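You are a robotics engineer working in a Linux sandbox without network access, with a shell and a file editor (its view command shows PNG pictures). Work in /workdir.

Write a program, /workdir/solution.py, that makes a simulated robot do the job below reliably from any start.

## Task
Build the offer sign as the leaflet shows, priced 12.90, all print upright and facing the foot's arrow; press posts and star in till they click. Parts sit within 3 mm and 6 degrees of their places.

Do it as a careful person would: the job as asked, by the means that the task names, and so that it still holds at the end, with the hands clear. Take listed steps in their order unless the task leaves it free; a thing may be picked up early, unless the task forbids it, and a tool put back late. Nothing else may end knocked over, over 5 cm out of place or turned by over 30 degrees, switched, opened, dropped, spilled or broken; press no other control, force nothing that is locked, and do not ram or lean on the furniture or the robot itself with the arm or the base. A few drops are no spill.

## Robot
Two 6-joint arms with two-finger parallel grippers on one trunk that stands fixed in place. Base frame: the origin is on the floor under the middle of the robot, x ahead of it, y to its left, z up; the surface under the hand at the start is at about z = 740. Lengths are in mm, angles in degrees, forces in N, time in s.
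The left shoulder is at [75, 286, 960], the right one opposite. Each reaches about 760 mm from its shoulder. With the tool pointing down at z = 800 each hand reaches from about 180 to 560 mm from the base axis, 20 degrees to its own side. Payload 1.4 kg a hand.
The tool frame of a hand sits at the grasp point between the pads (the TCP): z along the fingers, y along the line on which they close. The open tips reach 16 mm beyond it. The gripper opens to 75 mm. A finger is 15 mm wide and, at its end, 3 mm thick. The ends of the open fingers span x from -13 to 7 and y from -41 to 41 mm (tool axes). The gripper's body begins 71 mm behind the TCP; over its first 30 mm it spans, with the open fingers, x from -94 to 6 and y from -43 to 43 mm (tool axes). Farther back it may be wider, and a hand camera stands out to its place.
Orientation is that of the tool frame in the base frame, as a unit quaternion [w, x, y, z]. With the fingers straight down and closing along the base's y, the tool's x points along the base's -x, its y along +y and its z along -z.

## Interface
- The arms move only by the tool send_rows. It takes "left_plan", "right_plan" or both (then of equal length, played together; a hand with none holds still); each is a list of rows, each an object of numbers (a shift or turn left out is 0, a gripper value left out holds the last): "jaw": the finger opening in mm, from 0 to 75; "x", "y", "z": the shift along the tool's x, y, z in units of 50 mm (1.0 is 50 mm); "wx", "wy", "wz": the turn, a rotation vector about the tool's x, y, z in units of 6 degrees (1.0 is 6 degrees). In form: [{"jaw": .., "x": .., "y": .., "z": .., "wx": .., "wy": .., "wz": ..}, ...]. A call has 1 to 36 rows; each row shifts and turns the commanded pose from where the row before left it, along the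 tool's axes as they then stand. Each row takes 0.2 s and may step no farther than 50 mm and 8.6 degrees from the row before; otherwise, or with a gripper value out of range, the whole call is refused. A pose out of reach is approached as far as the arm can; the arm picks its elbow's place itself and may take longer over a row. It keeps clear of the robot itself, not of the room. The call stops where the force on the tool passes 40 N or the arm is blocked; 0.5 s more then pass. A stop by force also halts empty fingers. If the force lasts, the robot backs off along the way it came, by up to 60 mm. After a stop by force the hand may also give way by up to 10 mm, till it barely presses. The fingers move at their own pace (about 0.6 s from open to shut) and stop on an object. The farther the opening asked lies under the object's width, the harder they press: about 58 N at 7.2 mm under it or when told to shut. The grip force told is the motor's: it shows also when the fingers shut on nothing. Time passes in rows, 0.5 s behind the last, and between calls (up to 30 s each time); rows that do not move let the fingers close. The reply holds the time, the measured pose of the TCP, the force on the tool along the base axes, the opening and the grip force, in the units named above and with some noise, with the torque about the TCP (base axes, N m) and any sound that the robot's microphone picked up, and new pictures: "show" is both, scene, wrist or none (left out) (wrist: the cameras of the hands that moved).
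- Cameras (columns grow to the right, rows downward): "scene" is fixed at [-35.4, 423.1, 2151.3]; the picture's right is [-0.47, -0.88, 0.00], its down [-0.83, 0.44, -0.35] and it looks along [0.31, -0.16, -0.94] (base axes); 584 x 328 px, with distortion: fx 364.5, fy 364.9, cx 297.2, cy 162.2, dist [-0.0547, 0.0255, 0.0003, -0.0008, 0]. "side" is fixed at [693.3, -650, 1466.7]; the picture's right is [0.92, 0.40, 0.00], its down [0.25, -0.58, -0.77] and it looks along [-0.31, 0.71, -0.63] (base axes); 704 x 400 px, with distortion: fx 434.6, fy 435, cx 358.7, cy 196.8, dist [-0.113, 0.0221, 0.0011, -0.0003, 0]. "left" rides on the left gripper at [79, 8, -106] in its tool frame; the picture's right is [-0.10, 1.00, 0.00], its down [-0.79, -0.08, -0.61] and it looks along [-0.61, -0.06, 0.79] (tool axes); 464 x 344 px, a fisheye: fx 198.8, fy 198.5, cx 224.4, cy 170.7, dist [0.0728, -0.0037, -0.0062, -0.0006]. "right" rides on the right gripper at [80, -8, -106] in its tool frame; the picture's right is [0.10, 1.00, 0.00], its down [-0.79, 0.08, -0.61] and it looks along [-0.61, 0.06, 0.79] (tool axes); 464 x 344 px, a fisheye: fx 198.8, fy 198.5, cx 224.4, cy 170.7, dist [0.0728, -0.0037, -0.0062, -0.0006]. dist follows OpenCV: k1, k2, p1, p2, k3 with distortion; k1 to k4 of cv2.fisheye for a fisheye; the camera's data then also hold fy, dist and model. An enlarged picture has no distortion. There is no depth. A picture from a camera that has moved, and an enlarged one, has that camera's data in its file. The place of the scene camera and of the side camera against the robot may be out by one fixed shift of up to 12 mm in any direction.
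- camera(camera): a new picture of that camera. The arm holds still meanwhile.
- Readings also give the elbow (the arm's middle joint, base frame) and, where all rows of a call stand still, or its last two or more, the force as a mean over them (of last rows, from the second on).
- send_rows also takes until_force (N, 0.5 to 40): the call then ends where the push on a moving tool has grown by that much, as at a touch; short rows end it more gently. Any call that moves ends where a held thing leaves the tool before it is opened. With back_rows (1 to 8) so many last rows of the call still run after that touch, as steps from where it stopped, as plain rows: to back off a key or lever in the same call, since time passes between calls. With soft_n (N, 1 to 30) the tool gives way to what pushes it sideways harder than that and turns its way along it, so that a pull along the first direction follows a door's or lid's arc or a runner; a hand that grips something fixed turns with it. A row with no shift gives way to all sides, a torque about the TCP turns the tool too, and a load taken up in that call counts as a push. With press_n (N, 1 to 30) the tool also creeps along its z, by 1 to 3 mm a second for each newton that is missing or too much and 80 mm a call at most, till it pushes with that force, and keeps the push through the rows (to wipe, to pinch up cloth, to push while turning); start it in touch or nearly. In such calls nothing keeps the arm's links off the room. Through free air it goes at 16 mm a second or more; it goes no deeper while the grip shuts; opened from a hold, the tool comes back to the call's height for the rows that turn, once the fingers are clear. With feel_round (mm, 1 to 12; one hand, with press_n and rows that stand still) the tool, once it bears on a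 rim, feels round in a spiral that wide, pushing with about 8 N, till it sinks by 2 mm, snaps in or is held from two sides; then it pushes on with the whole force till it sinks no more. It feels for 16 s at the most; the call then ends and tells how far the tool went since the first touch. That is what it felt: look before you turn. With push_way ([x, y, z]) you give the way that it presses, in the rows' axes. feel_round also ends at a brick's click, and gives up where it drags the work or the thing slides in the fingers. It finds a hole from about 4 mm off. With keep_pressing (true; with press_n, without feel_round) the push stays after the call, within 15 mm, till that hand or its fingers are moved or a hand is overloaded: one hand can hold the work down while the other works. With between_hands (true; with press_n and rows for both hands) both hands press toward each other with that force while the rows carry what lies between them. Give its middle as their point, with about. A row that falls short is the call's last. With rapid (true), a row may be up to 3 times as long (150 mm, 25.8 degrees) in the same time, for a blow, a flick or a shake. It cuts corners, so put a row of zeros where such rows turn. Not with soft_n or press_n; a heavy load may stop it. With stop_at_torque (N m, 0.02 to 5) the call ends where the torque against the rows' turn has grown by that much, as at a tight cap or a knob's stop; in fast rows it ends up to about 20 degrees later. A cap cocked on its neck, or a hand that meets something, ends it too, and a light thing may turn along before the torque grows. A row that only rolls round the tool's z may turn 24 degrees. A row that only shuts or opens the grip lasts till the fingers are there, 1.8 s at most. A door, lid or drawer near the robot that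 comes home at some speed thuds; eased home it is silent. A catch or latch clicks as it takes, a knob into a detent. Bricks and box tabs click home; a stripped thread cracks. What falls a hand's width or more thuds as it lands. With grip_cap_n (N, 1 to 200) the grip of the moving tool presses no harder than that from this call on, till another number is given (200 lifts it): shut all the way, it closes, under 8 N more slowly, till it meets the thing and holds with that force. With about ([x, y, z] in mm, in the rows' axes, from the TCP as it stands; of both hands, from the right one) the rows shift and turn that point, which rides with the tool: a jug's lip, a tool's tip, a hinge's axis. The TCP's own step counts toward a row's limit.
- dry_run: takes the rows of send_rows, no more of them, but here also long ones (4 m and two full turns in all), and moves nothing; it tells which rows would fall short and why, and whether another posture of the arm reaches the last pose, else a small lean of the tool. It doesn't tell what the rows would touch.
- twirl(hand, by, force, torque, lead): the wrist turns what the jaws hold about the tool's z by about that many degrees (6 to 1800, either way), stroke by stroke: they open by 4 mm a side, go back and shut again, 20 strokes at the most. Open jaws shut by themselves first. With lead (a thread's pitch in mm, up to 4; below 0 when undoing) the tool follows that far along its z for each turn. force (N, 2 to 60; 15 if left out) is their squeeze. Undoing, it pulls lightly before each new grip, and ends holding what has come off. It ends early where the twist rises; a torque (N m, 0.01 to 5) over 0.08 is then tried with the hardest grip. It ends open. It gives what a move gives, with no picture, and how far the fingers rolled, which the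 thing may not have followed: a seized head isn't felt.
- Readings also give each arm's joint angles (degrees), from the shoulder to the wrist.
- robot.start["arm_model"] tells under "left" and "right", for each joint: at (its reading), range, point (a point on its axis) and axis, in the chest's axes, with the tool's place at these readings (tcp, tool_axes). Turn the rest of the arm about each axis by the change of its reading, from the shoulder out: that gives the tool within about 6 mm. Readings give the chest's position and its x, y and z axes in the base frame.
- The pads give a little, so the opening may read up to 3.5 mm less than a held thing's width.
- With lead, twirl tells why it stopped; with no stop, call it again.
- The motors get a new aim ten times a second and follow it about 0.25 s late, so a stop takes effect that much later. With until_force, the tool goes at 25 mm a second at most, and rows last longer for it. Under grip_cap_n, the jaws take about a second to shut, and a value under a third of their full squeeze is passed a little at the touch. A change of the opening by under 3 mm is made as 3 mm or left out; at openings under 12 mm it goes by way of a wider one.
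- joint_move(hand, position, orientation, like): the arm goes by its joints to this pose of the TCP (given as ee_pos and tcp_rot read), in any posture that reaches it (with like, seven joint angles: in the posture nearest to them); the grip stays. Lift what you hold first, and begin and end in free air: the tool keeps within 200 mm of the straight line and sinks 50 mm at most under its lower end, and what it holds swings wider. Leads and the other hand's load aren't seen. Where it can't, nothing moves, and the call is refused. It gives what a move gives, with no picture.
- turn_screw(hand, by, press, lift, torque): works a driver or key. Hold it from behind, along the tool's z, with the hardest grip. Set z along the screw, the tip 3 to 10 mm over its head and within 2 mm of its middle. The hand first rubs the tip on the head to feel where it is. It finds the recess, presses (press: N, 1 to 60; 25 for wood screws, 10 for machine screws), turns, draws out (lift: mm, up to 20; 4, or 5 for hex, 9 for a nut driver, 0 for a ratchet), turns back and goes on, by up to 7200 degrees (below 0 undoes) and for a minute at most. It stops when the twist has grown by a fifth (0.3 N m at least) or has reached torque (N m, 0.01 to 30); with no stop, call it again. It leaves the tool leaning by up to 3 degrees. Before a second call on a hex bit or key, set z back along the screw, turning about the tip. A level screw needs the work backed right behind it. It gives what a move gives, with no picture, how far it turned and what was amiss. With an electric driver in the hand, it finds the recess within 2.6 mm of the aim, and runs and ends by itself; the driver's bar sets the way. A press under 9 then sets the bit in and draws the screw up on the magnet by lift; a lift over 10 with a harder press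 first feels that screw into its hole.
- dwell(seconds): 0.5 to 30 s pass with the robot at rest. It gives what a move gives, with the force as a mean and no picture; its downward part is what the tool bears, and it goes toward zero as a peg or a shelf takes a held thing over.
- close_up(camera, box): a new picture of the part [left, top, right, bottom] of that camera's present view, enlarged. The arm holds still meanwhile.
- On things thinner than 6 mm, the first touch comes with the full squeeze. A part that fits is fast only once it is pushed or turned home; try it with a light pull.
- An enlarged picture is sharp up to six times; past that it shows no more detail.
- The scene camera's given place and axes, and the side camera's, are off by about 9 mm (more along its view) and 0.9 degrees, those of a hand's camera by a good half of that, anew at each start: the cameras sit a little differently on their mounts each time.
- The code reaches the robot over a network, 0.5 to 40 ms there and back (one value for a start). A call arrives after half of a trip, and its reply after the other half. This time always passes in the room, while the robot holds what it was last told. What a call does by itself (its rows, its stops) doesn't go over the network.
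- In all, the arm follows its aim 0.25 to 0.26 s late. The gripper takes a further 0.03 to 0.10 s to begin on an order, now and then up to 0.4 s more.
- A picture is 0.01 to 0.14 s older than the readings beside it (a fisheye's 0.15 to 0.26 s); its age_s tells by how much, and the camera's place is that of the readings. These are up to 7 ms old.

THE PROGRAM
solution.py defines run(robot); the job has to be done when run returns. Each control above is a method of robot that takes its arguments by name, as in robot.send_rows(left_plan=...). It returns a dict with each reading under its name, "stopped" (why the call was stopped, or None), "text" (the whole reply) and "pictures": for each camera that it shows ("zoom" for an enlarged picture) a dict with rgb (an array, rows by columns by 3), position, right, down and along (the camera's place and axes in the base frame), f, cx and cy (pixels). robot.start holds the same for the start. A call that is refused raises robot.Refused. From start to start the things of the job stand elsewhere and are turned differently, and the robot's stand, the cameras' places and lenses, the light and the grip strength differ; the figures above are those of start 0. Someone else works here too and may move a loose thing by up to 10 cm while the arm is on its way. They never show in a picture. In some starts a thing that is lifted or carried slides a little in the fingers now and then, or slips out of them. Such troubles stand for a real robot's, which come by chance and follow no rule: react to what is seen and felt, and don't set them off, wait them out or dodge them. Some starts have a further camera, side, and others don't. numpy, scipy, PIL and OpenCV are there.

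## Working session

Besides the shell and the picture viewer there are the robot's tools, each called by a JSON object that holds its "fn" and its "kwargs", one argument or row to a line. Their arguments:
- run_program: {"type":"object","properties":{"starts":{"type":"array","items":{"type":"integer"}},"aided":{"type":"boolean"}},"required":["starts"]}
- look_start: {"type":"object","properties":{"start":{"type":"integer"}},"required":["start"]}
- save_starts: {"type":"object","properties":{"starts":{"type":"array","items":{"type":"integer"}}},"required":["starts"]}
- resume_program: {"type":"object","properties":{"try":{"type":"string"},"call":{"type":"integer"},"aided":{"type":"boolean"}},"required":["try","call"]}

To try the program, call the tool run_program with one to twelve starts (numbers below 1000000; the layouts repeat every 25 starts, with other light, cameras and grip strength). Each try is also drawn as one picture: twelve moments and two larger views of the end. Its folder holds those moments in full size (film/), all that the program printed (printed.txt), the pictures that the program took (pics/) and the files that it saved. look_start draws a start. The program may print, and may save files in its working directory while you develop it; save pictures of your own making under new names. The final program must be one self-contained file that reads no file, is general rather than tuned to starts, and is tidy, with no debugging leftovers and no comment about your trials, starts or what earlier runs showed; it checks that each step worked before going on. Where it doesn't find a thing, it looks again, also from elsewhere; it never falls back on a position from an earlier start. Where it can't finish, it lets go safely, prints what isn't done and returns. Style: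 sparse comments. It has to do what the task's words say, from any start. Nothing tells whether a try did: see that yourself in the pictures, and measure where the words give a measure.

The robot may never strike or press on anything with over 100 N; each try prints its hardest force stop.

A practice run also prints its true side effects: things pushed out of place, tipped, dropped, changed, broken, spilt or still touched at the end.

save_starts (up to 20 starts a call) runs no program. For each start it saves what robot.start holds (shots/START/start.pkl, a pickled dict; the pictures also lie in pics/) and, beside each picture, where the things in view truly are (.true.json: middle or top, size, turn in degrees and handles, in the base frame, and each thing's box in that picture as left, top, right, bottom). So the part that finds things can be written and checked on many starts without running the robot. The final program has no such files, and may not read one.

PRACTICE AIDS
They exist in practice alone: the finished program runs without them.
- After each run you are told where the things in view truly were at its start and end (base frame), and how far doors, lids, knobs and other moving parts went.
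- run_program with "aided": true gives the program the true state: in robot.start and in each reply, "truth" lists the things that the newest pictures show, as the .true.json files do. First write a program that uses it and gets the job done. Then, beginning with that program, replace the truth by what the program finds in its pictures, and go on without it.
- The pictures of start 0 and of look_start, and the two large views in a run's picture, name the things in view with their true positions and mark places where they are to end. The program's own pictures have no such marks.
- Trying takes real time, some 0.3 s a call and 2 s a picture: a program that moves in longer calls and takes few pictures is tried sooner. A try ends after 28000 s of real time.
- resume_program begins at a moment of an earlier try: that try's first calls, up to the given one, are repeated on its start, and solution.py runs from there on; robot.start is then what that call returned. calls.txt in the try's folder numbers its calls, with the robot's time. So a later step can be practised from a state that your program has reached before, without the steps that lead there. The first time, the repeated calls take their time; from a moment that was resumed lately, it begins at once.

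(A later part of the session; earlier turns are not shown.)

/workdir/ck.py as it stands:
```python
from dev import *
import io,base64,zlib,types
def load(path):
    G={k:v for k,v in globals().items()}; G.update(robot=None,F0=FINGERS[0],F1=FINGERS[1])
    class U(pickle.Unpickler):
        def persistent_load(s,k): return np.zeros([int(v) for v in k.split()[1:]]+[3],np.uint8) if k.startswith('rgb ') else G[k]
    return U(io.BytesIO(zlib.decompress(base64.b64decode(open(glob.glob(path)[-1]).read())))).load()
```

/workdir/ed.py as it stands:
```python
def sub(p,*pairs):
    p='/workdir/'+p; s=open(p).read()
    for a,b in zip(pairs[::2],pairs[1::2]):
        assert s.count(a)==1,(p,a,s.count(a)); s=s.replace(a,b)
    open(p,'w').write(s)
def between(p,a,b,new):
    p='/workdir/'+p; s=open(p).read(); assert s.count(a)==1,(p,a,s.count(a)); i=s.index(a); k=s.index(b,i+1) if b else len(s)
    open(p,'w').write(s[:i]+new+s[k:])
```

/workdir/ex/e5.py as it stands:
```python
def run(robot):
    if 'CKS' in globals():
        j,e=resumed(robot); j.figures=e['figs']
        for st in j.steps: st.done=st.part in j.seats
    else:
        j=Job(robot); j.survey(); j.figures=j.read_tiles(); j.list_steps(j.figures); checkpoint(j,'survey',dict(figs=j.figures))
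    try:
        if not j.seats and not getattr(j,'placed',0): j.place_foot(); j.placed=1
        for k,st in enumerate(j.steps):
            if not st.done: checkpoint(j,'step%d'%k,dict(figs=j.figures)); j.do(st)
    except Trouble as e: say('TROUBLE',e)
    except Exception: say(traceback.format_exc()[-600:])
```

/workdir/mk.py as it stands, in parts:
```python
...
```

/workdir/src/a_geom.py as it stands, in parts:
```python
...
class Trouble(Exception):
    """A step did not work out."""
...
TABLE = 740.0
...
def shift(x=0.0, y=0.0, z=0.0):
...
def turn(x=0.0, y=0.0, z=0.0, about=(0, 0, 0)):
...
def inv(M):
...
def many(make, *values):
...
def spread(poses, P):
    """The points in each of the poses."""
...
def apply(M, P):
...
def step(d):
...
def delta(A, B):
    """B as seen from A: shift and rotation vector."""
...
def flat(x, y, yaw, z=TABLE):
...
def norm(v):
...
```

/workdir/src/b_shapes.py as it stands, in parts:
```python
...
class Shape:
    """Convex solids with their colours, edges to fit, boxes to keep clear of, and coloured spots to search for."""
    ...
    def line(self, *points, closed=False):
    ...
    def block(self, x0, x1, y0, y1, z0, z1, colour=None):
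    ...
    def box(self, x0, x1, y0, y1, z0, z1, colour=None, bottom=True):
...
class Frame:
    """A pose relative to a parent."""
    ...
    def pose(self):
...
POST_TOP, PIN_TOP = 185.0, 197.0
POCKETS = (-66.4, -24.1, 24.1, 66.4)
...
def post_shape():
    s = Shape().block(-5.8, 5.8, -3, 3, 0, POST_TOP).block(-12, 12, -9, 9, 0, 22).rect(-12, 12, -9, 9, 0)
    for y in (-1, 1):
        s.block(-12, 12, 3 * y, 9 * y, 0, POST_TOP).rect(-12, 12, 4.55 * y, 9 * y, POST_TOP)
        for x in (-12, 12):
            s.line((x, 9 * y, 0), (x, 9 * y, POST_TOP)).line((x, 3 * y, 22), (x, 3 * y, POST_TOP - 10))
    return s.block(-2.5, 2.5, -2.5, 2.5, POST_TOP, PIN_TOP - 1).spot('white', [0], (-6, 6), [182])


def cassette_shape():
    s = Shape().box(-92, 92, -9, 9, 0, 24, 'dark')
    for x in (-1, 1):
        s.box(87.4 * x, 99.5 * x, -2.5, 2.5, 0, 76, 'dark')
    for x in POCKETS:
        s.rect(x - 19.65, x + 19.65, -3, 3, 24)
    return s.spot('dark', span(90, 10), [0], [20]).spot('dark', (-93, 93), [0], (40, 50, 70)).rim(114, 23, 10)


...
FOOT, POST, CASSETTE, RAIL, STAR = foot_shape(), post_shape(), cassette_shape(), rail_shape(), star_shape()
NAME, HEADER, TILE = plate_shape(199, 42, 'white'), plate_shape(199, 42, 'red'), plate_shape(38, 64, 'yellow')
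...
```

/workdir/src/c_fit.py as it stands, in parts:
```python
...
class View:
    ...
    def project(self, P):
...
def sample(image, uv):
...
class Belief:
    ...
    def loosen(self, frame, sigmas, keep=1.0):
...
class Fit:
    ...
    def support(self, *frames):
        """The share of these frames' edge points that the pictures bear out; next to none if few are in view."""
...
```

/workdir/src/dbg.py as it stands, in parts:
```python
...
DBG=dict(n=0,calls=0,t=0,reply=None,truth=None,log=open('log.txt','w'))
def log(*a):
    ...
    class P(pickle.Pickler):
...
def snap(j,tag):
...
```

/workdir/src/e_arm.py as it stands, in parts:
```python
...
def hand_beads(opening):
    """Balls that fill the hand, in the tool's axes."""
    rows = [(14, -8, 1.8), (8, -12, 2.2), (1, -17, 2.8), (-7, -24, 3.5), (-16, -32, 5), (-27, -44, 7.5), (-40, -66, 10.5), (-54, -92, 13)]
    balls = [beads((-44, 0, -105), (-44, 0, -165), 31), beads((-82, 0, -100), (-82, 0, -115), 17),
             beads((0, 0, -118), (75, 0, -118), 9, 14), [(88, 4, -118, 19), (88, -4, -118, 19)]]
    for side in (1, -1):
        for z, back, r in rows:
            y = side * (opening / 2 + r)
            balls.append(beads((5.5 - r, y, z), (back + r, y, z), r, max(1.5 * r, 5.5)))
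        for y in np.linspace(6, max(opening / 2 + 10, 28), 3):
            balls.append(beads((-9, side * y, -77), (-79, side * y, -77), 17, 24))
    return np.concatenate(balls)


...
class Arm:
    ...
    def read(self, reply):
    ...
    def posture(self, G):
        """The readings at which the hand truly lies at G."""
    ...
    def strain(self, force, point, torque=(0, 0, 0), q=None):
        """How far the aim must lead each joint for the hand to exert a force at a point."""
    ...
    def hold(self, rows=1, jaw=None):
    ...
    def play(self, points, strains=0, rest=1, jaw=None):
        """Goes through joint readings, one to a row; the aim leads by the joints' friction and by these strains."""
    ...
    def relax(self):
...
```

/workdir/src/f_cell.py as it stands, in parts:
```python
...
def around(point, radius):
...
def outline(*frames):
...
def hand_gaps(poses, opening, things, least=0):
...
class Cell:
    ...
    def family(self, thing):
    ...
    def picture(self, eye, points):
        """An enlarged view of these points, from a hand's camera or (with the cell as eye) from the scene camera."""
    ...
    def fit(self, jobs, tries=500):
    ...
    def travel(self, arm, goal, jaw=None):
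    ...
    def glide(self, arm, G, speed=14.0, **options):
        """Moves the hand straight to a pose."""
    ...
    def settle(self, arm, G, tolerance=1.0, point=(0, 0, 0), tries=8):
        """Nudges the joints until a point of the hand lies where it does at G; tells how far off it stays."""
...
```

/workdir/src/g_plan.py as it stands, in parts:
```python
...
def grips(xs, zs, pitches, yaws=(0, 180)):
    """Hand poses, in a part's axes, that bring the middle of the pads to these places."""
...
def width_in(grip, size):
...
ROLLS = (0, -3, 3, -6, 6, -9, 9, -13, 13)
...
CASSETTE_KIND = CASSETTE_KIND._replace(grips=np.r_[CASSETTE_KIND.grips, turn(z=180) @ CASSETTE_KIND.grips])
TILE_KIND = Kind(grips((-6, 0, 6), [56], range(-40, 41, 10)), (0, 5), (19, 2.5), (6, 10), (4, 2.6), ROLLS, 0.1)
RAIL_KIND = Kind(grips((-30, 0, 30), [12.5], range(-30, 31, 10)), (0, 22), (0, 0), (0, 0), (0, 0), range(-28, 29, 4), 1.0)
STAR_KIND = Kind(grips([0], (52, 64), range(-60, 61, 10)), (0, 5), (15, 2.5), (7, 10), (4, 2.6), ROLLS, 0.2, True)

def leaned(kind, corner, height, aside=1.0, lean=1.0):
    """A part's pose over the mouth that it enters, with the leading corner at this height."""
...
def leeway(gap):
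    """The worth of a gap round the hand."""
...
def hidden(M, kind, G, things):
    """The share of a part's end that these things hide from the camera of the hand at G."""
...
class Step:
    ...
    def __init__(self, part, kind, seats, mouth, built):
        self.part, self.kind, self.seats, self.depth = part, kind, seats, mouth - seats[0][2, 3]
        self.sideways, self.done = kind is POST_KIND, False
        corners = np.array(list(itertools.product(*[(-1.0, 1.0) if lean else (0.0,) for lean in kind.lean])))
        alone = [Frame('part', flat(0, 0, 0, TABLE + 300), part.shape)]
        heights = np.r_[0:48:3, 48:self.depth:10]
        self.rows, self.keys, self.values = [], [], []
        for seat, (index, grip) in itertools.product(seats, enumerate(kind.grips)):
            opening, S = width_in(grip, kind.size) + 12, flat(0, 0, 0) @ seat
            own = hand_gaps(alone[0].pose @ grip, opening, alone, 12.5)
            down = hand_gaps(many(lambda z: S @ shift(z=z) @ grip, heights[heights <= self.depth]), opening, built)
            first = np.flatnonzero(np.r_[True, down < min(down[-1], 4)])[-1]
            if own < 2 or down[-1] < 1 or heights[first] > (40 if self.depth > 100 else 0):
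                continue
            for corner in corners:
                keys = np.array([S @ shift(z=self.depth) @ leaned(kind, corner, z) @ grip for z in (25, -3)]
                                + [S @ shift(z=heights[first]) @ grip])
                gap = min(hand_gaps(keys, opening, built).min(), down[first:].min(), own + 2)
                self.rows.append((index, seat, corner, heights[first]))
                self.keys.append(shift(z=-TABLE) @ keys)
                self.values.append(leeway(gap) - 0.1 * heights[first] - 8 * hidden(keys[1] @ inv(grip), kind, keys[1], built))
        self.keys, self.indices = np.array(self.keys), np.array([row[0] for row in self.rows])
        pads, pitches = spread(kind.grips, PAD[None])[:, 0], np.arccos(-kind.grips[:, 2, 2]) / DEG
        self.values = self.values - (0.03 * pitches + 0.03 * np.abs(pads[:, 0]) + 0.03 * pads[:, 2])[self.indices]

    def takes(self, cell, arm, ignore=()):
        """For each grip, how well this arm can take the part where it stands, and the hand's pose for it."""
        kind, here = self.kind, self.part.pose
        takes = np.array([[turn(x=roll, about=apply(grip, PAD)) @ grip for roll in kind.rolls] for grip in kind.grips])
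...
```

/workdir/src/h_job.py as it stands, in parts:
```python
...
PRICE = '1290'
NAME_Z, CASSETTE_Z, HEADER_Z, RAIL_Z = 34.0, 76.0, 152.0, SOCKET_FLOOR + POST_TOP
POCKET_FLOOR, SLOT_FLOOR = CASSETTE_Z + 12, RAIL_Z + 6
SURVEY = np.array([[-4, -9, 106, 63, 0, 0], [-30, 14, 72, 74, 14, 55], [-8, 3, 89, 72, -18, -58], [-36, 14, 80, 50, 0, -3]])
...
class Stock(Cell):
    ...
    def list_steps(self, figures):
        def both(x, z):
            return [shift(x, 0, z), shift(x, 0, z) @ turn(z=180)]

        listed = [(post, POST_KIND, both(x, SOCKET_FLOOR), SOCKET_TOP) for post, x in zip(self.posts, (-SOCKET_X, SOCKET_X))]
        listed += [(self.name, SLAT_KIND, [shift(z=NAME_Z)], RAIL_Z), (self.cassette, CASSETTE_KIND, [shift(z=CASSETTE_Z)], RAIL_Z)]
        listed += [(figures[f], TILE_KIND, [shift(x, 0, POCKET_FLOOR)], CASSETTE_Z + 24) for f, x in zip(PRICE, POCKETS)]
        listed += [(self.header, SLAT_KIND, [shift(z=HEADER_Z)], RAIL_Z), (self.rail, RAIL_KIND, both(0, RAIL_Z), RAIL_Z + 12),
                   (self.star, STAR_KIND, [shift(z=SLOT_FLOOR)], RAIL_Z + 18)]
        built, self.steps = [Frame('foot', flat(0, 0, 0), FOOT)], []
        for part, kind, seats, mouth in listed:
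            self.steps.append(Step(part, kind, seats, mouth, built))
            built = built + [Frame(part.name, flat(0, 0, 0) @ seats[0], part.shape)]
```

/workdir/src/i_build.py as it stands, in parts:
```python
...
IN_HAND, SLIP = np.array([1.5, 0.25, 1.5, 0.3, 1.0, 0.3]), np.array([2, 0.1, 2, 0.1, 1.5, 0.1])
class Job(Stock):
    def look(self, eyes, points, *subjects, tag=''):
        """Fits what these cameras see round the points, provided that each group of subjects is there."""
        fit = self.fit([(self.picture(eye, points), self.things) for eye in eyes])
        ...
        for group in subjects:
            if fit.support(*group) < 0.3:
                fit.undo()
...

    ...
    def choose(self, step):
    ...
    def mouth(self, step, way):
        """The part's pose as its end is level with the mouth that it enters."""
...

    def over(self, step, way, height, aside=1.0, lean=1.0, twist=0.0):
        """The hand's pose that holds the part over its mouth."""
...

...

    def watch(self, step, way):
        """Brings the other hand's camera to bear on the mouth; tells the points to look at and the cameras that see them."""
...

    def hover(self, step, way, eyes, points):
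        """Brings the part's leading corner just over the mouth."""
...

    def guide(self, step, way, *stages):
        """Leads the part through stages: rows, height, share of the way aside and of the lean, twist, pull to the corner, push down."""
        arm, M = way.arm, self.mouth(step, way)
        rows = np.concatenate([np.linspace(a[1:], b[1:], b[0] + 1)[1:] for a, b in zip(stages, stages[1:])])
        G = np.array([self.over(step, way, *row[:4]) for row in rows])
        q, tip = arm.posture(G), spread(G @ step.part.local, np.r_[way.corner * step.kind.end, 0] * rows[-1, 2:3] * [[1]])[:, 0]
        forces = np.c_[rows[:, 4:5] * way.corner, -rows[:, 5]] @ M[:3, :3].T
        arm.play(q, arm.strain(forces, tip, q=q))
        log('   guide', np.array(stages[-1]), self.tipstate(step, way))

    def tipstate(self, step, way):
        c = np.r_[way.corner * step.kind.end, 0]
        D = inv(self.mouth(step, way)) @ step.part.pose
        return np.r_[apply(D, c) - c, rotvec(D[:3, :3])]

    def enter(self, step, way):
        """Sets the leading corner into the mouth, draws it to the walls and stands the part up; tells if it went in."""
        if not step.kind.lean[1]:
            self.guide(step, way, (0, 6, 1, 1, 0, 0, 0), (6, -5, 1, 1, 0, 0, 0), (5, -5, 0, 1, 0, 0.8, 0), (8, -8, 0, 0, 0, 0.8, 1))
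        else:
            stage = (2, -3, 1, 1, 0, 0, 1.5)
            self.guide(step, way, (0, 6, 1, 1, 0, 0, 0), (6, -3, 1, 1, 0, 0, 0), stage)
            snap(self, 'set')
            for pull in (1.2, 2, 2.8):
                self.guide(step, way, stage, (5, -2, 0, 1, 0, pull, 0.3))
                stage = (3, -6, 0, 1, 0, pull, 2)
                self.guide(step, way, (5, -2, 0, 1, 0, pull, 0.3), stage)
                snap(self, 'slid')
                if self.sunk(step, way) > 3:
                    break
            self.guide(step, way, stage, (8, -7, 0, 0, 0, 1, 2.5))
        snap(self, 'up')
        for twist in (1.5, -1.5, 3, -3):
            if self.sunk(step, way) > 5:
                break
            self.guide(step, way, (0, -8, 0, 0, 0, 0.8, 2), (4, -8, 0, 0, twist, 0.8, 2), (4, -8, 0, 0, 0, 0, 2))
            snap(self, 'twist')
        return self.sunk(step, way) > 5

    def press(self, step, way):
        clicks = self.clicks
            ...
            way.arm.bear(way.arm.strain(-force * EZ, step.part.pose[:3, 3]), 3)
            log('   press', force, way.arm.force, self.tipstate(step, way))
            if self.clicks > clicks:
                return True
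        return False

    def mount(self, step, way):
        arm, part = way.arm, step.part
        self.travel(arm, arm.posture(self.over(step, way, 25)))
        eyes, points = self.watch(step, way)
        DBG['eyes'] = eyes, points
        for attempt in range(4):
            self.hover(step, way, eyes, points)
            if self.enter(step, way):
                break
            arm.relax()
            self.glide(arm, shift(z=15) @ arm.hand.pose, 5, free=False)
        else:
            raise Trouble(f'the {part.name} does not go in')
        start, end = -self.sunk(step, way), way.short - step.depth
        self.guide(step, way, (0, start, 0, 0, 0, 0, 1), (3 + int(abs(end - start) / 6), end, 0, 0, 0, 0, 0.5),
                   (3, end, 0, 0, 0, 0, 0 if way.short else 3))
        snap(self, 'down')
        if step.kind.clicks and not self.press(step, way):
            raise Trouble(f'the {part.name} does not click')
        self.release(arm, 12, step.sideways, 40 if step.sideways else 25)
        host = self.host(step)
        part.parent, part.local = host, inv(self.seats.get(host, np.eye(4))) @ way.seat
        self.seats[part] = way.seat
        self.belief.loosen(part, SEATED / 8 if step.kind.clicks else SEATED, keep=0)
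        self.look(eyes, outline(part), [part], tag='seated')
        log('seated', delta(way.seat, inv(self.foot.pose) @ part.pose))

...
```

View /workdir/v/m.png

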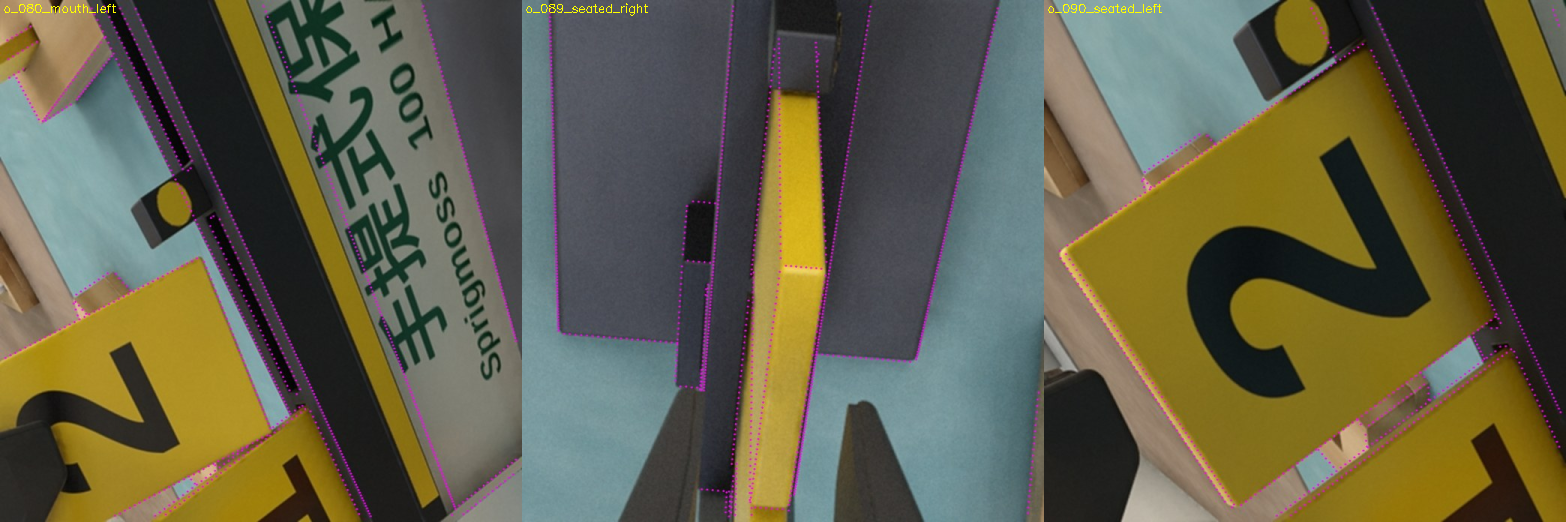

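```bash
cd /workdir && python3 - <<'E'
from ed import *
sub('src/b_shapes.py',"s.block(-2.5, 2.5, -2.5, 2.5, POST_TOP, PIN_TOP - 1)","s.block(-3.5, 3.5, -3.5, 3.5, POST_TOP, PIN_TOP - 1)",
"    s = Shape().box(-92, 92, -9, 9, 0, 24, 'dark')\n","    s = Shape().box(-92, 92, -9, 9, 0, 24, 'dark').box(-4.2, 4.2, -4, 4, 24, 38, 'dark', bottom=False)\n")
sub('src/h_job.py',"CASSETTE_Z + 12, RAIL_Z + 6","CASSETTE_Z + 8, RAIL_Z + 6",
"        listed += [(figures[f], TILE_KIND, [shift(x, 0, POCKET_FLOOR)], CASSETTE_Z + 24) for f, x in zip(PRICE, POCKETS)]\n",
"        listed += [(figures[PRICE[k]], TILE_KIND, [shift(POCKETS[k], 0, POCKET_FLOOR)], CASSETTE_Z + 24) for k in (0, 3, 1, 2)]\n")
sub('src/g_plan.py',"(19, 2.5), (6, 10), (4, 2.6), ROLLS, 0.1)","(19, 2.5), (3, 12), (2.6, 2.6), ROLLS, 0.1)",
"(15, 2.5), (7, 10), (4, 2.6)","(15, 2.5), (5, 12), (4, 2.6)")
between('src/g_plan.py',"        corners = np.array(list(","        self.keys, self.indices",'''        corners = np.array(list(itertools.product(*[(-1.0, 1.0) if lean else (0.0,) for lean in kind.lean])))
        self.lane = [(0, 25)]
        if kind is TILE_KIND:  # it comes down clear of its neighbour, and leads with the corner by the ear or the decimal point
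            x = seats[0][0, 3]
            corners = corners[corners[:, 0] == np.sign(x) * np.sign(abs(x) - 45)]
            self.lane = [(-np.sign(x) * 6, height) for height in (62, 24)]
        alone = [Frame('part', flat(0, 0, 0, TABLE + 300), part.shape)]
        heights = np.r_[0:48:3, 48:self.depth:10]
        self.rows, self.keys, self.values = [], [], []
        for seat, (index, grip) in itertools.product(seats, enumerate(kind.grips)):
            width, S = width_in(grip, kind.size), flat(0, 0, 0) @ seat
            own = hand_gaps(alone[0].pose @ grip, width + 12, alone, 12.5)
            lowered = many(lambda z: S @ shift(z=z) @ grip, heights[heights <= self.depth])
            down = np.minimum(hand_gaps(lowered, width + 12, built), hand_gaps(lowered, width, built))
            first = np.flatnonzero(np.r_[True, down < min(down[-1], 4)])[-1]
            if own < 2 or down[-1] < 1 or heights[first] > (40 if self.depth > 100 else 0):
                continue
            for corner in corners:
                keys = np.array([S @ shift(x, 0, self.depth) @ leaned(kind, corner, z) @ grip for x, z in (self.lane[0], (0, -3))]
                                + [S @ shift(z=heights[first]) @ grip])
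                gap = min(hand_gaps(keys, width, built).min(), down[first:].min(), own + 2)
                self.rows.append((index, seat, corner, heights[first]))
                self.keys.append(shift(z=-TABLE) @ keys)
                self.values.append(leeway(gap) - 0.1 * heights[first] - 8 * hidden(keys[1] @ inv(grip), kind, keys[1], built))
''')
between('src/i_build.py',"    def over(self","    def watch(self",'''    def over(self, step, way, height, aside=1.0, lean=1.0, twist=0.0, x=0.0):
        """The hand's pose that holds the part over its mouth."""
        swing = shift(x) @ turn(z=twist, about=np.r_[way.corner * step.kind.end, 0])
        return self.mouth(step, way) @ swing @ leaned(step.kind, way.corner, height, aside, lean) @ inv(step.part.local)

    def tip(self, step, way):
        """How far the leading corner is beyond the two walls that it is to meet, and how deep in the mouth."""
        corner = np.r_[way.corner * step.kind.end, 0]
        return (apply(inv(self.mouth(step, way)) @ step.part.pose, corner) - corner) * np.r_[way.corner + (way.corner == 0), -1]

''')
between('src/i_build.py',"    def hover(self","    def guide(self",'''    def hover(self, step, way, eyes, points, x, height, tolerance):
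        """Brings the part's leading corner to a place over the mouth, by sight."""
        arm, part = way.arm, step.part
        for _ in range(3):
            tip = apply(part.local, np.r_[way.corner * step.kind.end, 0])
            self.glide(arm, self.over(step, way, height, x=x), 5, free=False)
            miss = self.settle(arm, self.over(step, way, height, x=x), tolerance / 2, tip, 5)
            arm.hold(2)
            before = self.tip(step, way)
            self.look(eyes, np.r_[points, around(apply(arm.hand.pose, tip), 10)], [part], tag='mouth')
            off = apply(arm.hand.pose, tip) - apply(self.over(step, way, height, x=x), tip)
            log('hover', height, 'miss %.1f' % miss, 'seen', self.tip(step, way) - before, 'at', self.tip(step, way), 'hand', delta(inv(way.grip), part.local))
            if norm(off[:2]) < tolerance:
                break

''')
between('src/i_build.py',"    def guide(self","    def press(self",'''    def guide(self, step, way, *stages):
        """Leads the part through stages: rows, height, share of the way aside and of the lean, twist, pull to each wall, push down."""
        arm, M = way.arm, self.mouth(step, way)
        rows = np.concatenate([np.linspace(a[1:], b[1:], b[0] + 1)[1:] for a, b in zip(stages, stages[1:])])
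        G = np.array([self.over(step, way, *row[:4]) for row in rows])
        q, tip = arm.posture(G), spread(G @ step.part.local, np.r_[way.corner * step.kind.end, 0] * rows[-1, 2:3] * [[1]])[:, 0]
        forces = np.c_[rows[:, 4:6] * way.corner, -rows[:, 6]] @ M[:3, :3].T
        arm.play(q, arm.strain(forces, tip, q=q))
        log('  guide', *['%g' % v for v in stages[-1][1:]], self.tip(step, way), self.tipstate(step, way)[3:])
        return self.tip(step, way)

    def tipstate(self, step, way):
        return delta(self.mouth(step, way), step.part.pose)

    def enter(self, step, way):
        """Sets the leading corner into the mouth, draws it to the walls and stands the part up; tells if it went in."""
        above = (0, 6, 1, 1, 0, 0, 0, 0)
        if not step.kind.lean[1]:
            tip = self.guide(step, way, above, (6, -5, 1, 1, 0, 0, 0, 0), (5, -5, 0, 1, 0, 0.8, 0, 0), (8, -8, 0, 0, 0, 0.8, 0, 1))
            return -self.tipstate(step, way)[2] > 4.5 and np.abs(tip[:2]).max() < 5
        stage, pull = (2, -3, 1, 1, 0, 0, 0, 1.5), np.array([1.0, 1.0])
        tip = self.guide(step, way, above, (6, -3, 1, 1, 0, 0, 0, 0), stage)
        for _ in range(3):
            if tip[2] < -3 or tip[:2].max() > 4 or np.any(tip[:2] < -4 - np.array(step.kind.aside)):
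                return False
            lightly, firmly = (5, -2, 0, 1, 0, *pull, 0.3), (3, -6, 0, 1, 0, *pull, 2)
            tip, stage = self.guide(step, way, stage, lightly, firmly), firmly
            snap(self, 'slid')
            if tip[2] > 3:
                break
            pull += 0.8 * (tip[:2] < 0)
        if np.abs(tip[:2]).max() > 4.5:
            return False
        tip = self.guide(step, way, stage, (8, -7, 0, 0, 0, 0.8, 0.8, 2.5))
        for twist in (2, -2):
            if tip[2] < 5:
                tip = self.guide(step, way, *[(4, -8, 0, 0, t, 0.6, 0.6, 2) for t in (0, twist, 0)])
        return tip[2] > 5 and np.abs(tip[:2]).max() < 5

''')
between('src/i_build.py',"    def mount(self","        if step.kind.clicks and not",'''    def mount(self, step, way):
        arm, part = way.arm, step.part
        self.travel(arm, arm.posture(self.over(step, way, step.lane[0][1], x=step.lane[0][0])))
        eyes, points = self.watch(step, way)
        DBG['eyes'] = eyes, points
        for attempt in range(4):
            self.belief.loosen(part, np.abs(np.kron(np.eye(2), way.grip[:3, :3])) @ SLIP)
            self.look(eyes, np.r_[points, outline(part)], [part], self.family(self.foot), tag='hover')
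            if len(step.lane) > 1:
                for x, height in step.lane[attempt > 0:]:
                    self.glide(arm, self.over(step, way, height, x=x), 5, free=False)
                    self.settle(arm, self.over(step, way, height, x=x), 2, tries=3)
                self.hover(step, way, eyes, points, 0, height - 4, 2)
            self.hover(step, way, eyes, points, 0, 6, 1.5)
            if self.enter(step, way):
                break
            arm.relax()
            self.glide(arm, shift(z=20) @ arm.hand.pose, 5, free=False, rest=3)
        else:
            raise Trouble(f'the {part.name} does not go in')
        start, end = -self.tip(step, way)[2], way.short - step.depth
        self.guide(step, way, (0, start, 0, 0, 0, 0, 0, 1), (3 + int(abs(end - start) / 6), end, 0, 0, 0, 0, 0, 0.5),
                   (3, end, 0, 0, 0, 0, 0, 0 if way.short else 3))
''')
sub('src/i_build.py',"            log('   press', force, way.arm.force, self.tipstate(step, way))\n","",
"            if self.clicks > clicks:\n","            if self.clicks > clicks:\n                log('click at', force)\n",
"        log('seated',","        if part in (self.star, self.cassette): rectify(self, eyes, part)\n        log('seated',")
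sub('src/i_build.py',"            if fit.support(*group) < 0.3:","            if fit.support(*group) < 0.25:")
open('src/dbg.py','a').write('''
def rectify(j,eyes,part):
    v=j.picture(eyes[-1],outline(part)); P=np.concatenate(part.shape.corners); lo,hi=P.min(0)-6,P.max(0)+6; k=7 if hi[0]<60 else 5
    sg=np.sign(apply(inv(part.pose),v.camera.pose[:3,3])[1])
    x,z=np.meshgrid(np.arange(lo[0],hi[0],1/k),np.arange(hi[2],lo[2],-1/k)); y=sg*(2.5 if hi[0]<60 else 9)
    im=sample(v.rgb,v.project(apply(part.pose,np.dstack([x,0*x+y,z])))[0])[:,:,::-1].copy()
    for e in part.shape.edges:
        if abs(e[:,1]-y).max()<.1: cv2.line(im,*[(int((p[0]-lo[0])*k),int((hi[2]-p[2])*k)) for p in e],(255,0,255),1)
    cv2.imwrite('rect_%s.png'%part.name.split()[-1],im)
''')
E
cat > t5.py <<'E'
from ck import *
for f in ('runs/025_start2/ck_0271*','runs/025_start0/ck_0137*'):
    j,e,n=load(f); j.list_steps(e['figs'])
    for st in j.steps[2:]:
        try: j.choose(st)
        except Trouble as x: print(x)
E
python3 t5.py; cat t2.py
```

```text
no hand can bring the name slat to its seat
no hand can bring the price cassette to its seat
== tile right m24 x6 z56 yaw-0 p0 r0 s0 [-1.  1.]
no hand can bring the tile to its seat
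== tile right m25 x0 z56 yaw-0 p20 r0 s0 [1. 1.]
== tile right m23 x-6 z56 yaw-0 p10 r0 s0 [-1.  1.]
== header slat left m27 x0 z32 yaw180 p20 r0 s0 [1. 0.]
== top rail right m23 x0 z12 yaw180 p30 r0 s0 [0. 0.]
== star left m27 x0 z52 yaw180 p20 r0 s0 [-1.  1.]
== name slat left m8 x-40 z32 yaw-0 p10 r0 s30 [1. 0.]
== price cassette left m19 x25 z14 yaw180 p15 r0 s24 [1. 0.]
no hand can bring the tile to its seat
== tile right m25 x-6 z56 yaw180 p0 r0 s0 [1. 1.]
== tile right m25 x6 z56 yaw180 p10 r0 s0 [1. 1.]
== tile right m26 x0 z56 yaw180 p10 r0 s0 [-1.  1.]
== header slat left m24 x20 z32 yaw-0 p10 r0 s0 [1. 0.]
== top rail left m23 x0 z12 yaw-0 p30 r0 s0 [0. 0.]
== star left m24 x0 z52 yaw-0 p20 r0 s0 [ 1. -1.]
from mock import *
for s in range(13):
    j=mock(s); things=j.without(j.foot,j.rail); P=foot_places(j,j.foot,j.steps,things,j.table,[j.foot]); t2=time.time()
    for k in range(min(len(P),6)):
        path=slide_path(j,j.foot,P[k],things,j.table)
        if path is not None: break
    out=[]
    while path is not None:
        a,g,n=best_stroke(j,path,things); out.append((a.side[0],int(n))); path=path[n-2:] if n<len(path) else None
    W=[st.best(j,flat(*P[k]),{a:st.takes(j,a,[j.foot]) for a in j.arms},things) for st in j.steps]
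    print(s,planar(j.foot.pose).round(),'->',k,P[k],out,'%.1f'%(time.time()-t2),' | '.join(show(j,st,w) for st,w in zip(j.steps,W) if not w or w.merit<14 or norm(delta(w.take,w.grip)[3:])>1))
```

```bash
cd /workdir && cat > t7.py <<'E'
from dev import *
F=flat(0,0,0); built=[Frame('f',F,FOOT)]+[Frame('p',F@shift(x,0,12),POST) for x in(-106,106)]+[Frame('c',F@shift(z=76),CASSETTE)]
S=F@shift(-66.4,0,84)
for yaw in (0,180):
  for z in (56,):
   for x in (-6,0,6,12):
    out=[]
    for p in range(-40,51,10):
        g=grips([x],[z],[p],[yaw])[0]; L=many(lambda z:S@shift(z=z)@g,range(0,18,3))
        own=hand_gaps(flat(0,0,0,1040)@g,17,[Frame('t',flat(0,0,0,1040),TILE)],12.5)
        keys=np.array([S@shift(z=16)@leaned(TILE_KIND,np.array([-1,1.]),h)@g for h in (6,-3)])
        out.append('%3.0f/%3.0f/%3.0f'%(hand_gaps(L,17,built).min(),hand_gaps(L,5,built).min(),hand_gaps(keys,5,built).min()))
    print(yaw,z,'%3d'%x,' '.join(out))
E
python3 t7.py
```

```text
0 56  -6   5/  5/  6   9/  6/  6  10/  7/  7  10/  8/  8  11/  9/  8   6/  4/  5  -3/ -6/ -4 -10/-10/-12  -9/ -9/-14  -7/ -9/-15
0 56   0  -1/ -1/  4  10/ 10/ 12  15/ 13/ 13  15/ 14/ 13  15/ 15/ 14  11/  9/ 11   0/ -1/  2 -10/-10/ -7 -14/-14/-15 -11/-11/-15
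0 56   6  -7/ -7/ -1   4/  4/ 15  15/ 15/ 15  15/ 15/ 15  15/ 15/ 15  15/ 15/ 15   5/  4/  8  -9/ -9/ -2 -17/-17/-11 -16/-16/-16
0 56  12 -13/-13/ -5  -1/ -1/ 13  15/ 15/ 15  15/ 15/ 15  15/ 15/ 15  15/ 15/ 15  10/ 10/ 12  -4/ -4/  2 -17/-17/ -7 -17/-17/-14
180 56  -6  -5/ -9/-14  -8/ -9/-13 -11/-11/-13  -7/ -9/-13  -3/ -7/-10  -0/ -6/ -9  -0/ -6/ -7   3/  1/ -1  -6/ -6/ -2 -16/-16/ -9
180 56   0 -11/-11/-15 -13/-13/-15 -11/-11/-12 -10/-10/-13  -3/ -7/-10  -0/ -6/ -9   1/ -4/ -4  -1/ -1/  5 -12/-12/ -8 -21/-21/-15
180 56   6 -16/-16/-16 -17/-17/-15 -11/-11/-15 -10/-10/-12  -2/ -7/-10  -0/ -6/ -6   2/ -3/  1  -7/ -7/ 11 -18/-18/-13 -22/-22/-21
180 56  12 -17/-17/-16 -17/-17/-16 -16/-16/-15 -10/-10/-14  -3/ -7/ -7  -0/ -6/ -6   2/ -1/  4 -12/-12/  8 -24/-24/-16 -24/-24/-23
```

```bash
cd /workdir && python3 - <<'E'
from ed import *
sub('src/e_arm.py',"            y = side * (opening / 2 + r)\n","            y = side * (opening / 2 + r + np.clip(-z / 9 - 1, 0, 3))\n")
s=open('t7.py').read().replace("for yaw in (0,180)","for yaw in (180,)").replace("z in (56,)","z in (56,59,62)").replace("range(-40,51,10)","range(10,41,5)"); open('t7.py','w').write(s)
E
python3 t7.py
```

```text
180 56  -6   0/ -5/-10   1/ -4/ -8   2/ -4/ -6   2/ -2/ -4   5/  1/ -0  -2/ -2/  4  -6/ -6/ -2
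180 56   0   2/ -4/-10   2/ -4/ -8   3/ -2/ -4   6/  1/  1  -1/ -1/  5  -8/ -8/  3 -12/-12/ -8
180 56   6   2/ -4/ -8   3/ -3/ -4   4/ -1/ -0   6/  2/  5  -7/ -7/ 11 -14/-14/ -1 -18/-18/-13
180 56  12   2/ -4/ -8   3/ -3/ -3   5/  0/  3   2/  2/ 10 -12/-12/  8 -20/-20/ -4 -24/-24/-16
180 59  -6   0/ -5/ -9   1/ -4/ -5   2/ -4/ -3   2/ -2/ -1   5/  1/  2  -2/ -2/  5  -6/ -6/ -1
180 59   0   2/ -4/ -8   2/ -4/ -5   3/ -1/ -2   6/  3/  2   0/  0/  6  -8/ -8/  5 -12/-12/ -6
180 59   6   3/ -3/ -5   4/ -1/ -1   6/  1/  3   8/  5/  7  -5/ -5/ 12 -14/-14/  1 -18/-18/-11
180 59  12   3/ -3/ -5   4/ -1/ -0   6/  2/  6   3/  3/ 12  -9/ -9/ 11 -20/-20/ -1 -24/-24/-14
180 62  -6   0/ -5/ -6   1/ -4/ -5   2/ -4/ -2   2/ -2/  1   5/  1/  4  -2/ -2/  7  -6/ -6/  0
180 62   0   2/ -4/ -5   2/ -4/ -2   3/ -1/  1   6/  3/  4   2/  2/  8  -8/ -8/  7 -12/-12/ -5
180 62   6   3/ -3/ -4   5/  0/  0   8/  4/  5  10/  7/  9  -3/ -3/ 13 -14/-14/  4 -18/-18/ -9
180 62  12   4/ -1/ -2   6/  1/  3   8/  5/  8   4/  4/ 14  -7/ -7/ 13 -19/-19/  1 -24/-24/-11
```

```bash
cd /workdir && python3 - <<'E'
from ed import *
sub('src/g_plan.py',"grips((-6, 0, 6), [56], range(-40, 41, 10))","grips((-7, 0, 7), [58.5], (-35, -25, -12, 0, 12, 20, 25, 32))")
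E
python3 t5.py | grep -i tile; cat mock.py; (time python3 t2.py) 2>&1 | cut -c1-250
```

```text
== tile right m23 x0 z58 yaw-0 p0 r0 s0 [-1.  1.]
== tile right m22 x-7 z58 yaw-0 p25 r3 s0 [1. 1.]
== tile right m25 x0 z59 yaw-0 p12 r0 s0 [1. 1.]
== tile right m25 x0 z59 yaw-0 p12 r0 s0 [-1.  1.]
== tile right m23 x7 z58 yaw180 p25 r0 s0 [-1.  1.]
== tile right m25 x-7 z58 yaw180 p0 r0 s0 [1. 1.]
== tile right m27 x7 z59 yaw180 p12 r0 s0 [1. 1.]
== tile right m26 x0 z59 yaw180 p12 r0 s0 [-1.  1.]
from lay import *
class R:
    class Refused(Exception): pass
LEAF={1:(700,345,-82),3:(745,335,-82),5:(668,362,-97),7:(708,368,-85),8:(658,311,-83),10:(675,355,-88),11:(700,385,-87),12:(655,372,-88)}
def mock(s,steps=None):
    r=R(); r.start=pickle.load(open(f'shots/{s}/start.pkl','rb')); j=Job(r); T=TT(s)
    j.foot.local=T['sign foot']; j.rail.local=T['top rail']; j.cassette.local=T['price cassette']; j.leaflet.local=flat(*LEAF.get(s,(700,370,-88)))
    for b in j.blocks: b.local=T[b.name]
    j.things=[j.leaflet,j.foot,j.rail,j.cassette,*j.blocks,j.name,j.header,j.star,*j.tiles,*j.posts]
    fx=min(outline(*j.things)[:,0].min()-15,240); j.table=np.array([[-1,0,fx],[1,0,-900],[0,1,-650],[0,-1,-520.]])
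    j.list_steps(dict(zip('951027',j.tiles))); return j
def show(j,st,w):
    if not w: return st.part.name[:6]+' NONE'
    p=apply(w.grip,PAD); pit=np.degrees(np.arcsin(-w.grip[2,0])); yaw=np.degrees(np.arctan2(-w.grip[0,1],w.grip[1,1]))
    return f"{st.part.name[:4]} {w.arm.side[0]} m{w.merit:.0f} x{p[0]:.0f} z{p[2]:.0f} y{yaw:.0f} p{pit:.0f} r{norm(delta(w.take,w.grip)[3:]):.0f} s{w.short:.0f}"
if __name__=='__main__':
  for s in map(int,sys.argv[1:]):
    t=time.time(); j=mock(s); t1=time.time()
    things=j.without(j.foot,j.rail); P=foot_places(j,j.foot,j.steps,things,j.table,[j.foot]); t2=time.time()
    print(s,planar(j.foot.pose).round(),'->',P[:3].tolist(),'t %.1f %.1f'%(t1-t,t2-t1))
    F=flat(*P[0]); print('   ',' | '.join(show(j,st,st.best(j,F,{a:st.takes(j,a,[j.foot]) for a in j.arms},things)) for st in j.steps))
    path=slide_path(j,j.foot,P[0],things,j.table); out=[]
    while path is not None:
        a,g,n=best_stroke(j,path,things); out.append((a.side,n)); path=path[n-2:] if n<len(path) else None
    print('   ',out,'%.1f'%(time.time()-t2))
0 [ 600.  -85. -161.] -> 1 [370.  25. 200.] [('r', 37)] 2.8 name l m8 x-40 z32 y-0 p-10 r0 s30
1 [463.  50.  78.] -> 0 [320. 100. 100.] [('l', 26)] 1.9 tile r m20 x-7 z58 y-0 p25 r3 s0 | head l m25 x-20 z32 y180 p20 r3 s0
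2 [467. 113.  90.] -> 0 [320.  75.  90.] [('l', 20)] 1.6 
3 [529. 158. -24.] -> 0 [345.  75. 110.] [('l', 43)] 1.8 name l m12 x40 z32 y180 p-0 r0 s36 | head l m14 x-40 z32 y180 p20 r9 s0
4 [549.  43. 147.] -> 0 [320. 100. 270.] [('l', 44)] 1.9 
5 [340.  16.  43.] -> 0 [320.  75. 290.] [('l', 35)] 1.9 
6 [ 546. -121.  163.] -> 0 [320.  75. 100.] [('l', 42)] 2.0 head l m18 x0 z32 y180 p20 r9 s0
7 [535. 142.  51.] -> 0 [370.  75. 120.] [('l', 30)] 1.9 name l m9 x40 z32 y180 p-0 r0 s36
8 [487.  -2. 169.] -> 0 [295.  50. 270.] [('l', 37)] 2.1 
9 [540.  65.  58.] -> 0 [345.  25.  70.] [('r', 27)] 2.3 
10 [545. 202.  86.] -> 0 [420.  50.  30.] [('l', 33)] 2.5 post NONE | name l m7 x40 z32 y180 p-10 r0 s30 | pric l m14 x30 z14 y180 p-10 r3 s9
11 [421. 118.  89.] -> 0 [295.  75.  90.] [('l', 18)] 2.1 
12 [ 723. -119.  173.] -> 5 [345.  75. 270.] [] 8.5 name l m11 x-40 z32 y-0 p-0 r0 s36

real	1m53.324s
user	1m54.296s
sys	0m0.368s
```

```bash
cd /workdir && python3 mk.py src/dbg.py ex/e5.py 025_start2:step4 027_start0:step4; cat > lg.sh <<'E'
#!/bin/bash
# lg.sh RUN [pattern]
grep -E "${2:-==|hover [0-9]|guide|seated \[|click|TROUBLE|!}" runs/$1/log.txt | sed 's/^\[\([0-9]*\) [0-9]*s\]/\1/; s/  */ /g; s/\[ /[/g; s/ hand \[.*//; s/\. \]/]/g' | cut -c1-${W:-140}
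E
chmod +x lg.sh
```

```text
['/workdir/runs/025_start2/ck_0271_step4.b64', '/workdir/runs/027_start0/ck_0257_step4.b64']
```

{"fn": "resume_program", "kwargs": {
  "try": "025_start2",
  "call": 271,
  "aided": true
}}

```text
start 2: the program ran to its end; ended at 1012 s after 402 calls; force stops 0; side effects: none; picture: runs/028_start2/film.png
truly, at the start (base frame, mm): sign foot middle [467.0, 113.0, 757.0], turned 90.0 degrees; name slat middle [504.0, 426.0, 769.0], turned -100.0 degrees; header slat middle [558.0, 416.0, 769.0], turned -100.0 degrees; price cassette middle [357.0, 371.0, 778.0], turned -90.0 degrees; figure nine tile middle [443.0, -175.0, 780.0], turned -77.0 degrees; figure one tile middle [475.0, -311.0, 780.0], turned -77.0 degrees; figure zero tile middle [505.0, -160.0, 780.0], turned -77.0 degrees; figure two tile middle [521.0, -228.0, 780.0], turned -77.0 degrees; top rail middle [331.0, 98.0, 749.0], turned 79.0 degrees; sign post middle [669.0, -281.0, 846.0], turned -89.0 degrees; sign post middle [668.0, -201.0, 846.0], turned -89.0 degrees; sale star middle [449.0, 435.0, 788.0], turned -100.0 degrees; end cap middle [349.0, -632.0, 751.0], turned -178.0 degrees; end cap middle [409.0, -632.0, 751.0], turned -178.0 degrees; figure five tile middle [459.0, -243.0, 780.0], turned -77.0 degrees; figure seven tile middle [537.0, -296.0, 780.0], turned -77.0 degrees
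truly, at the end (base frame, mm): sign foot middle [319.0, 78.0, 757.0], turned 90.0 degrees; name slat middle [319.0, 78.0, 795.0], turned 90.0 degrees; header slat middle [319.0, 78.0, 913.0], turned 91.0 degrees; price cassette middle [318.0, 78.0, 854.0], turned 90.0 degrees; figure nine tile middle [318.0, 102.0, 856.0], turned 90.0 degrees; figure one tile middle [318.0, 11.0, 856.0], turned 90.0 degrees; figure zero tile middle [318.0, 145.0, 856.0], turned 90.0 degrees; figure two tile middle [318.0, 54.0, 856.0], turned 90.0 degrees; top rail middle [318.0, 79.0, 945.0], turned 90.0 degrees; sign post middle [318.0, 184.0, 851.0], turned -89.0 degrees; sign post middle [319.0, -28.0, 851.0], turned -89.0 degrees; sale star middle [318.0, 79.0, 983.0], turned 90.0 degrees; figure five tile middle [459.0, -243.0, 780.0], turned -77.0 degrees; tile block middle [491.0, -236.0, 751.0], turned -77.0 degrees
```

{"fn": "resume_program", "kwargs": {
  "try": "027_start0",
  "call": 257,
  "aided": true
}}

```text
start 0: the program ran to its end; ended at 889 s after 297 calls; force stops 0; side effects: none; picture: runs/029_start0/film.png
truly, at the start (base frame, mm): sign foot middle [600.0, -85.0, 757.0], turned -161.0 degrees; name slat middle [457.0, 279.0, 769.0], turned -62.0 degrees; header slat middle [506.0, 306.0, 769.0], turned -62.0 degrees; price cassette middle [270.0, 434.0, 778.0], turned -92.0 degrees; figure nine tile middle [259.0, -129.0, 780.0], turned -76.0 degrees; figure one tile middle [293.0, -265.0, 780.0], turned -76.0 degrees; figure zero tile middle [321.0, -113.0, 780.0], turned -76.0 degrees; figure two tile middle [338.0, -181.0, 780.0], turned -76.0 degrees; top rail middle [384.0, 67.0, 749.0], turned -12.0 degrees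; sign post middle [521.0, -327.0, 846.0], turned -121.0 degrees; sign post middle [563.0, -258.0, 846.0], turned -121.0 degrees; sale star middle [409.0, 253.0, 788.0], turned -62.0 degrees; figure five tile middle [276.0, -197.0, 780.0], turned -76.0 degrees; figure seven tile middle [355.0, -249.0, 780.0], turned -76.0 degrees; tile block middle [307.0, -189.0, 751.0], turned -76.0 degrees; post block middle [542.0, -292.0, 757.0], turned -121.0 degrees
truly, at the end (base frame, mm): sign foot middle [356.0, 32.0, 757.0], turned -162.0 degrees; name slat middle [356.0, 32.0, 795.0], turned -162.0 degrees; header slat middle [356.0, 32.0, 913.0], turned -162.0 degrees; price cassette middle [357.0, 31.0, 854.0], turned -162.0 degrees; figure nine tile middle [333.0, 24.0, 856.0], turned -162.0 degrees; figure one tile middle [420.0, 52.0, 856.0], turned -162.0 degrees; figure zero tile middle [294.0, 11.0, 856.0], turned -162.0 degrees; figure two tile middle [379.0, 39.0, 856.0], turned -162.0 degrees; top rail middle [355.0, 32.0, 945.0], turned 18.0 degrees; sign post middle [255.0, -1.0, 851.0], turned 18.0 degrees; sign post middle [457.0, 65.0, 851.0], turned -162.0 degrees; sale star middle [355.0, 32.0, 983.0], turned -161.0 degrees; tile block middle [307.0, -189.0, 751.0], turned -76.0 degrees; figure five tile middle [276.0, -197.0, 780.0], turned -76.0 degrees; figure seven tile middle [355.0, -249.0, 780.0], turned -76.0 degrees; slat block middle [457.0, 279.0, 750.0], turned -62.0 degrees
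[554 889s] TROUBLE the star is not where it was
```

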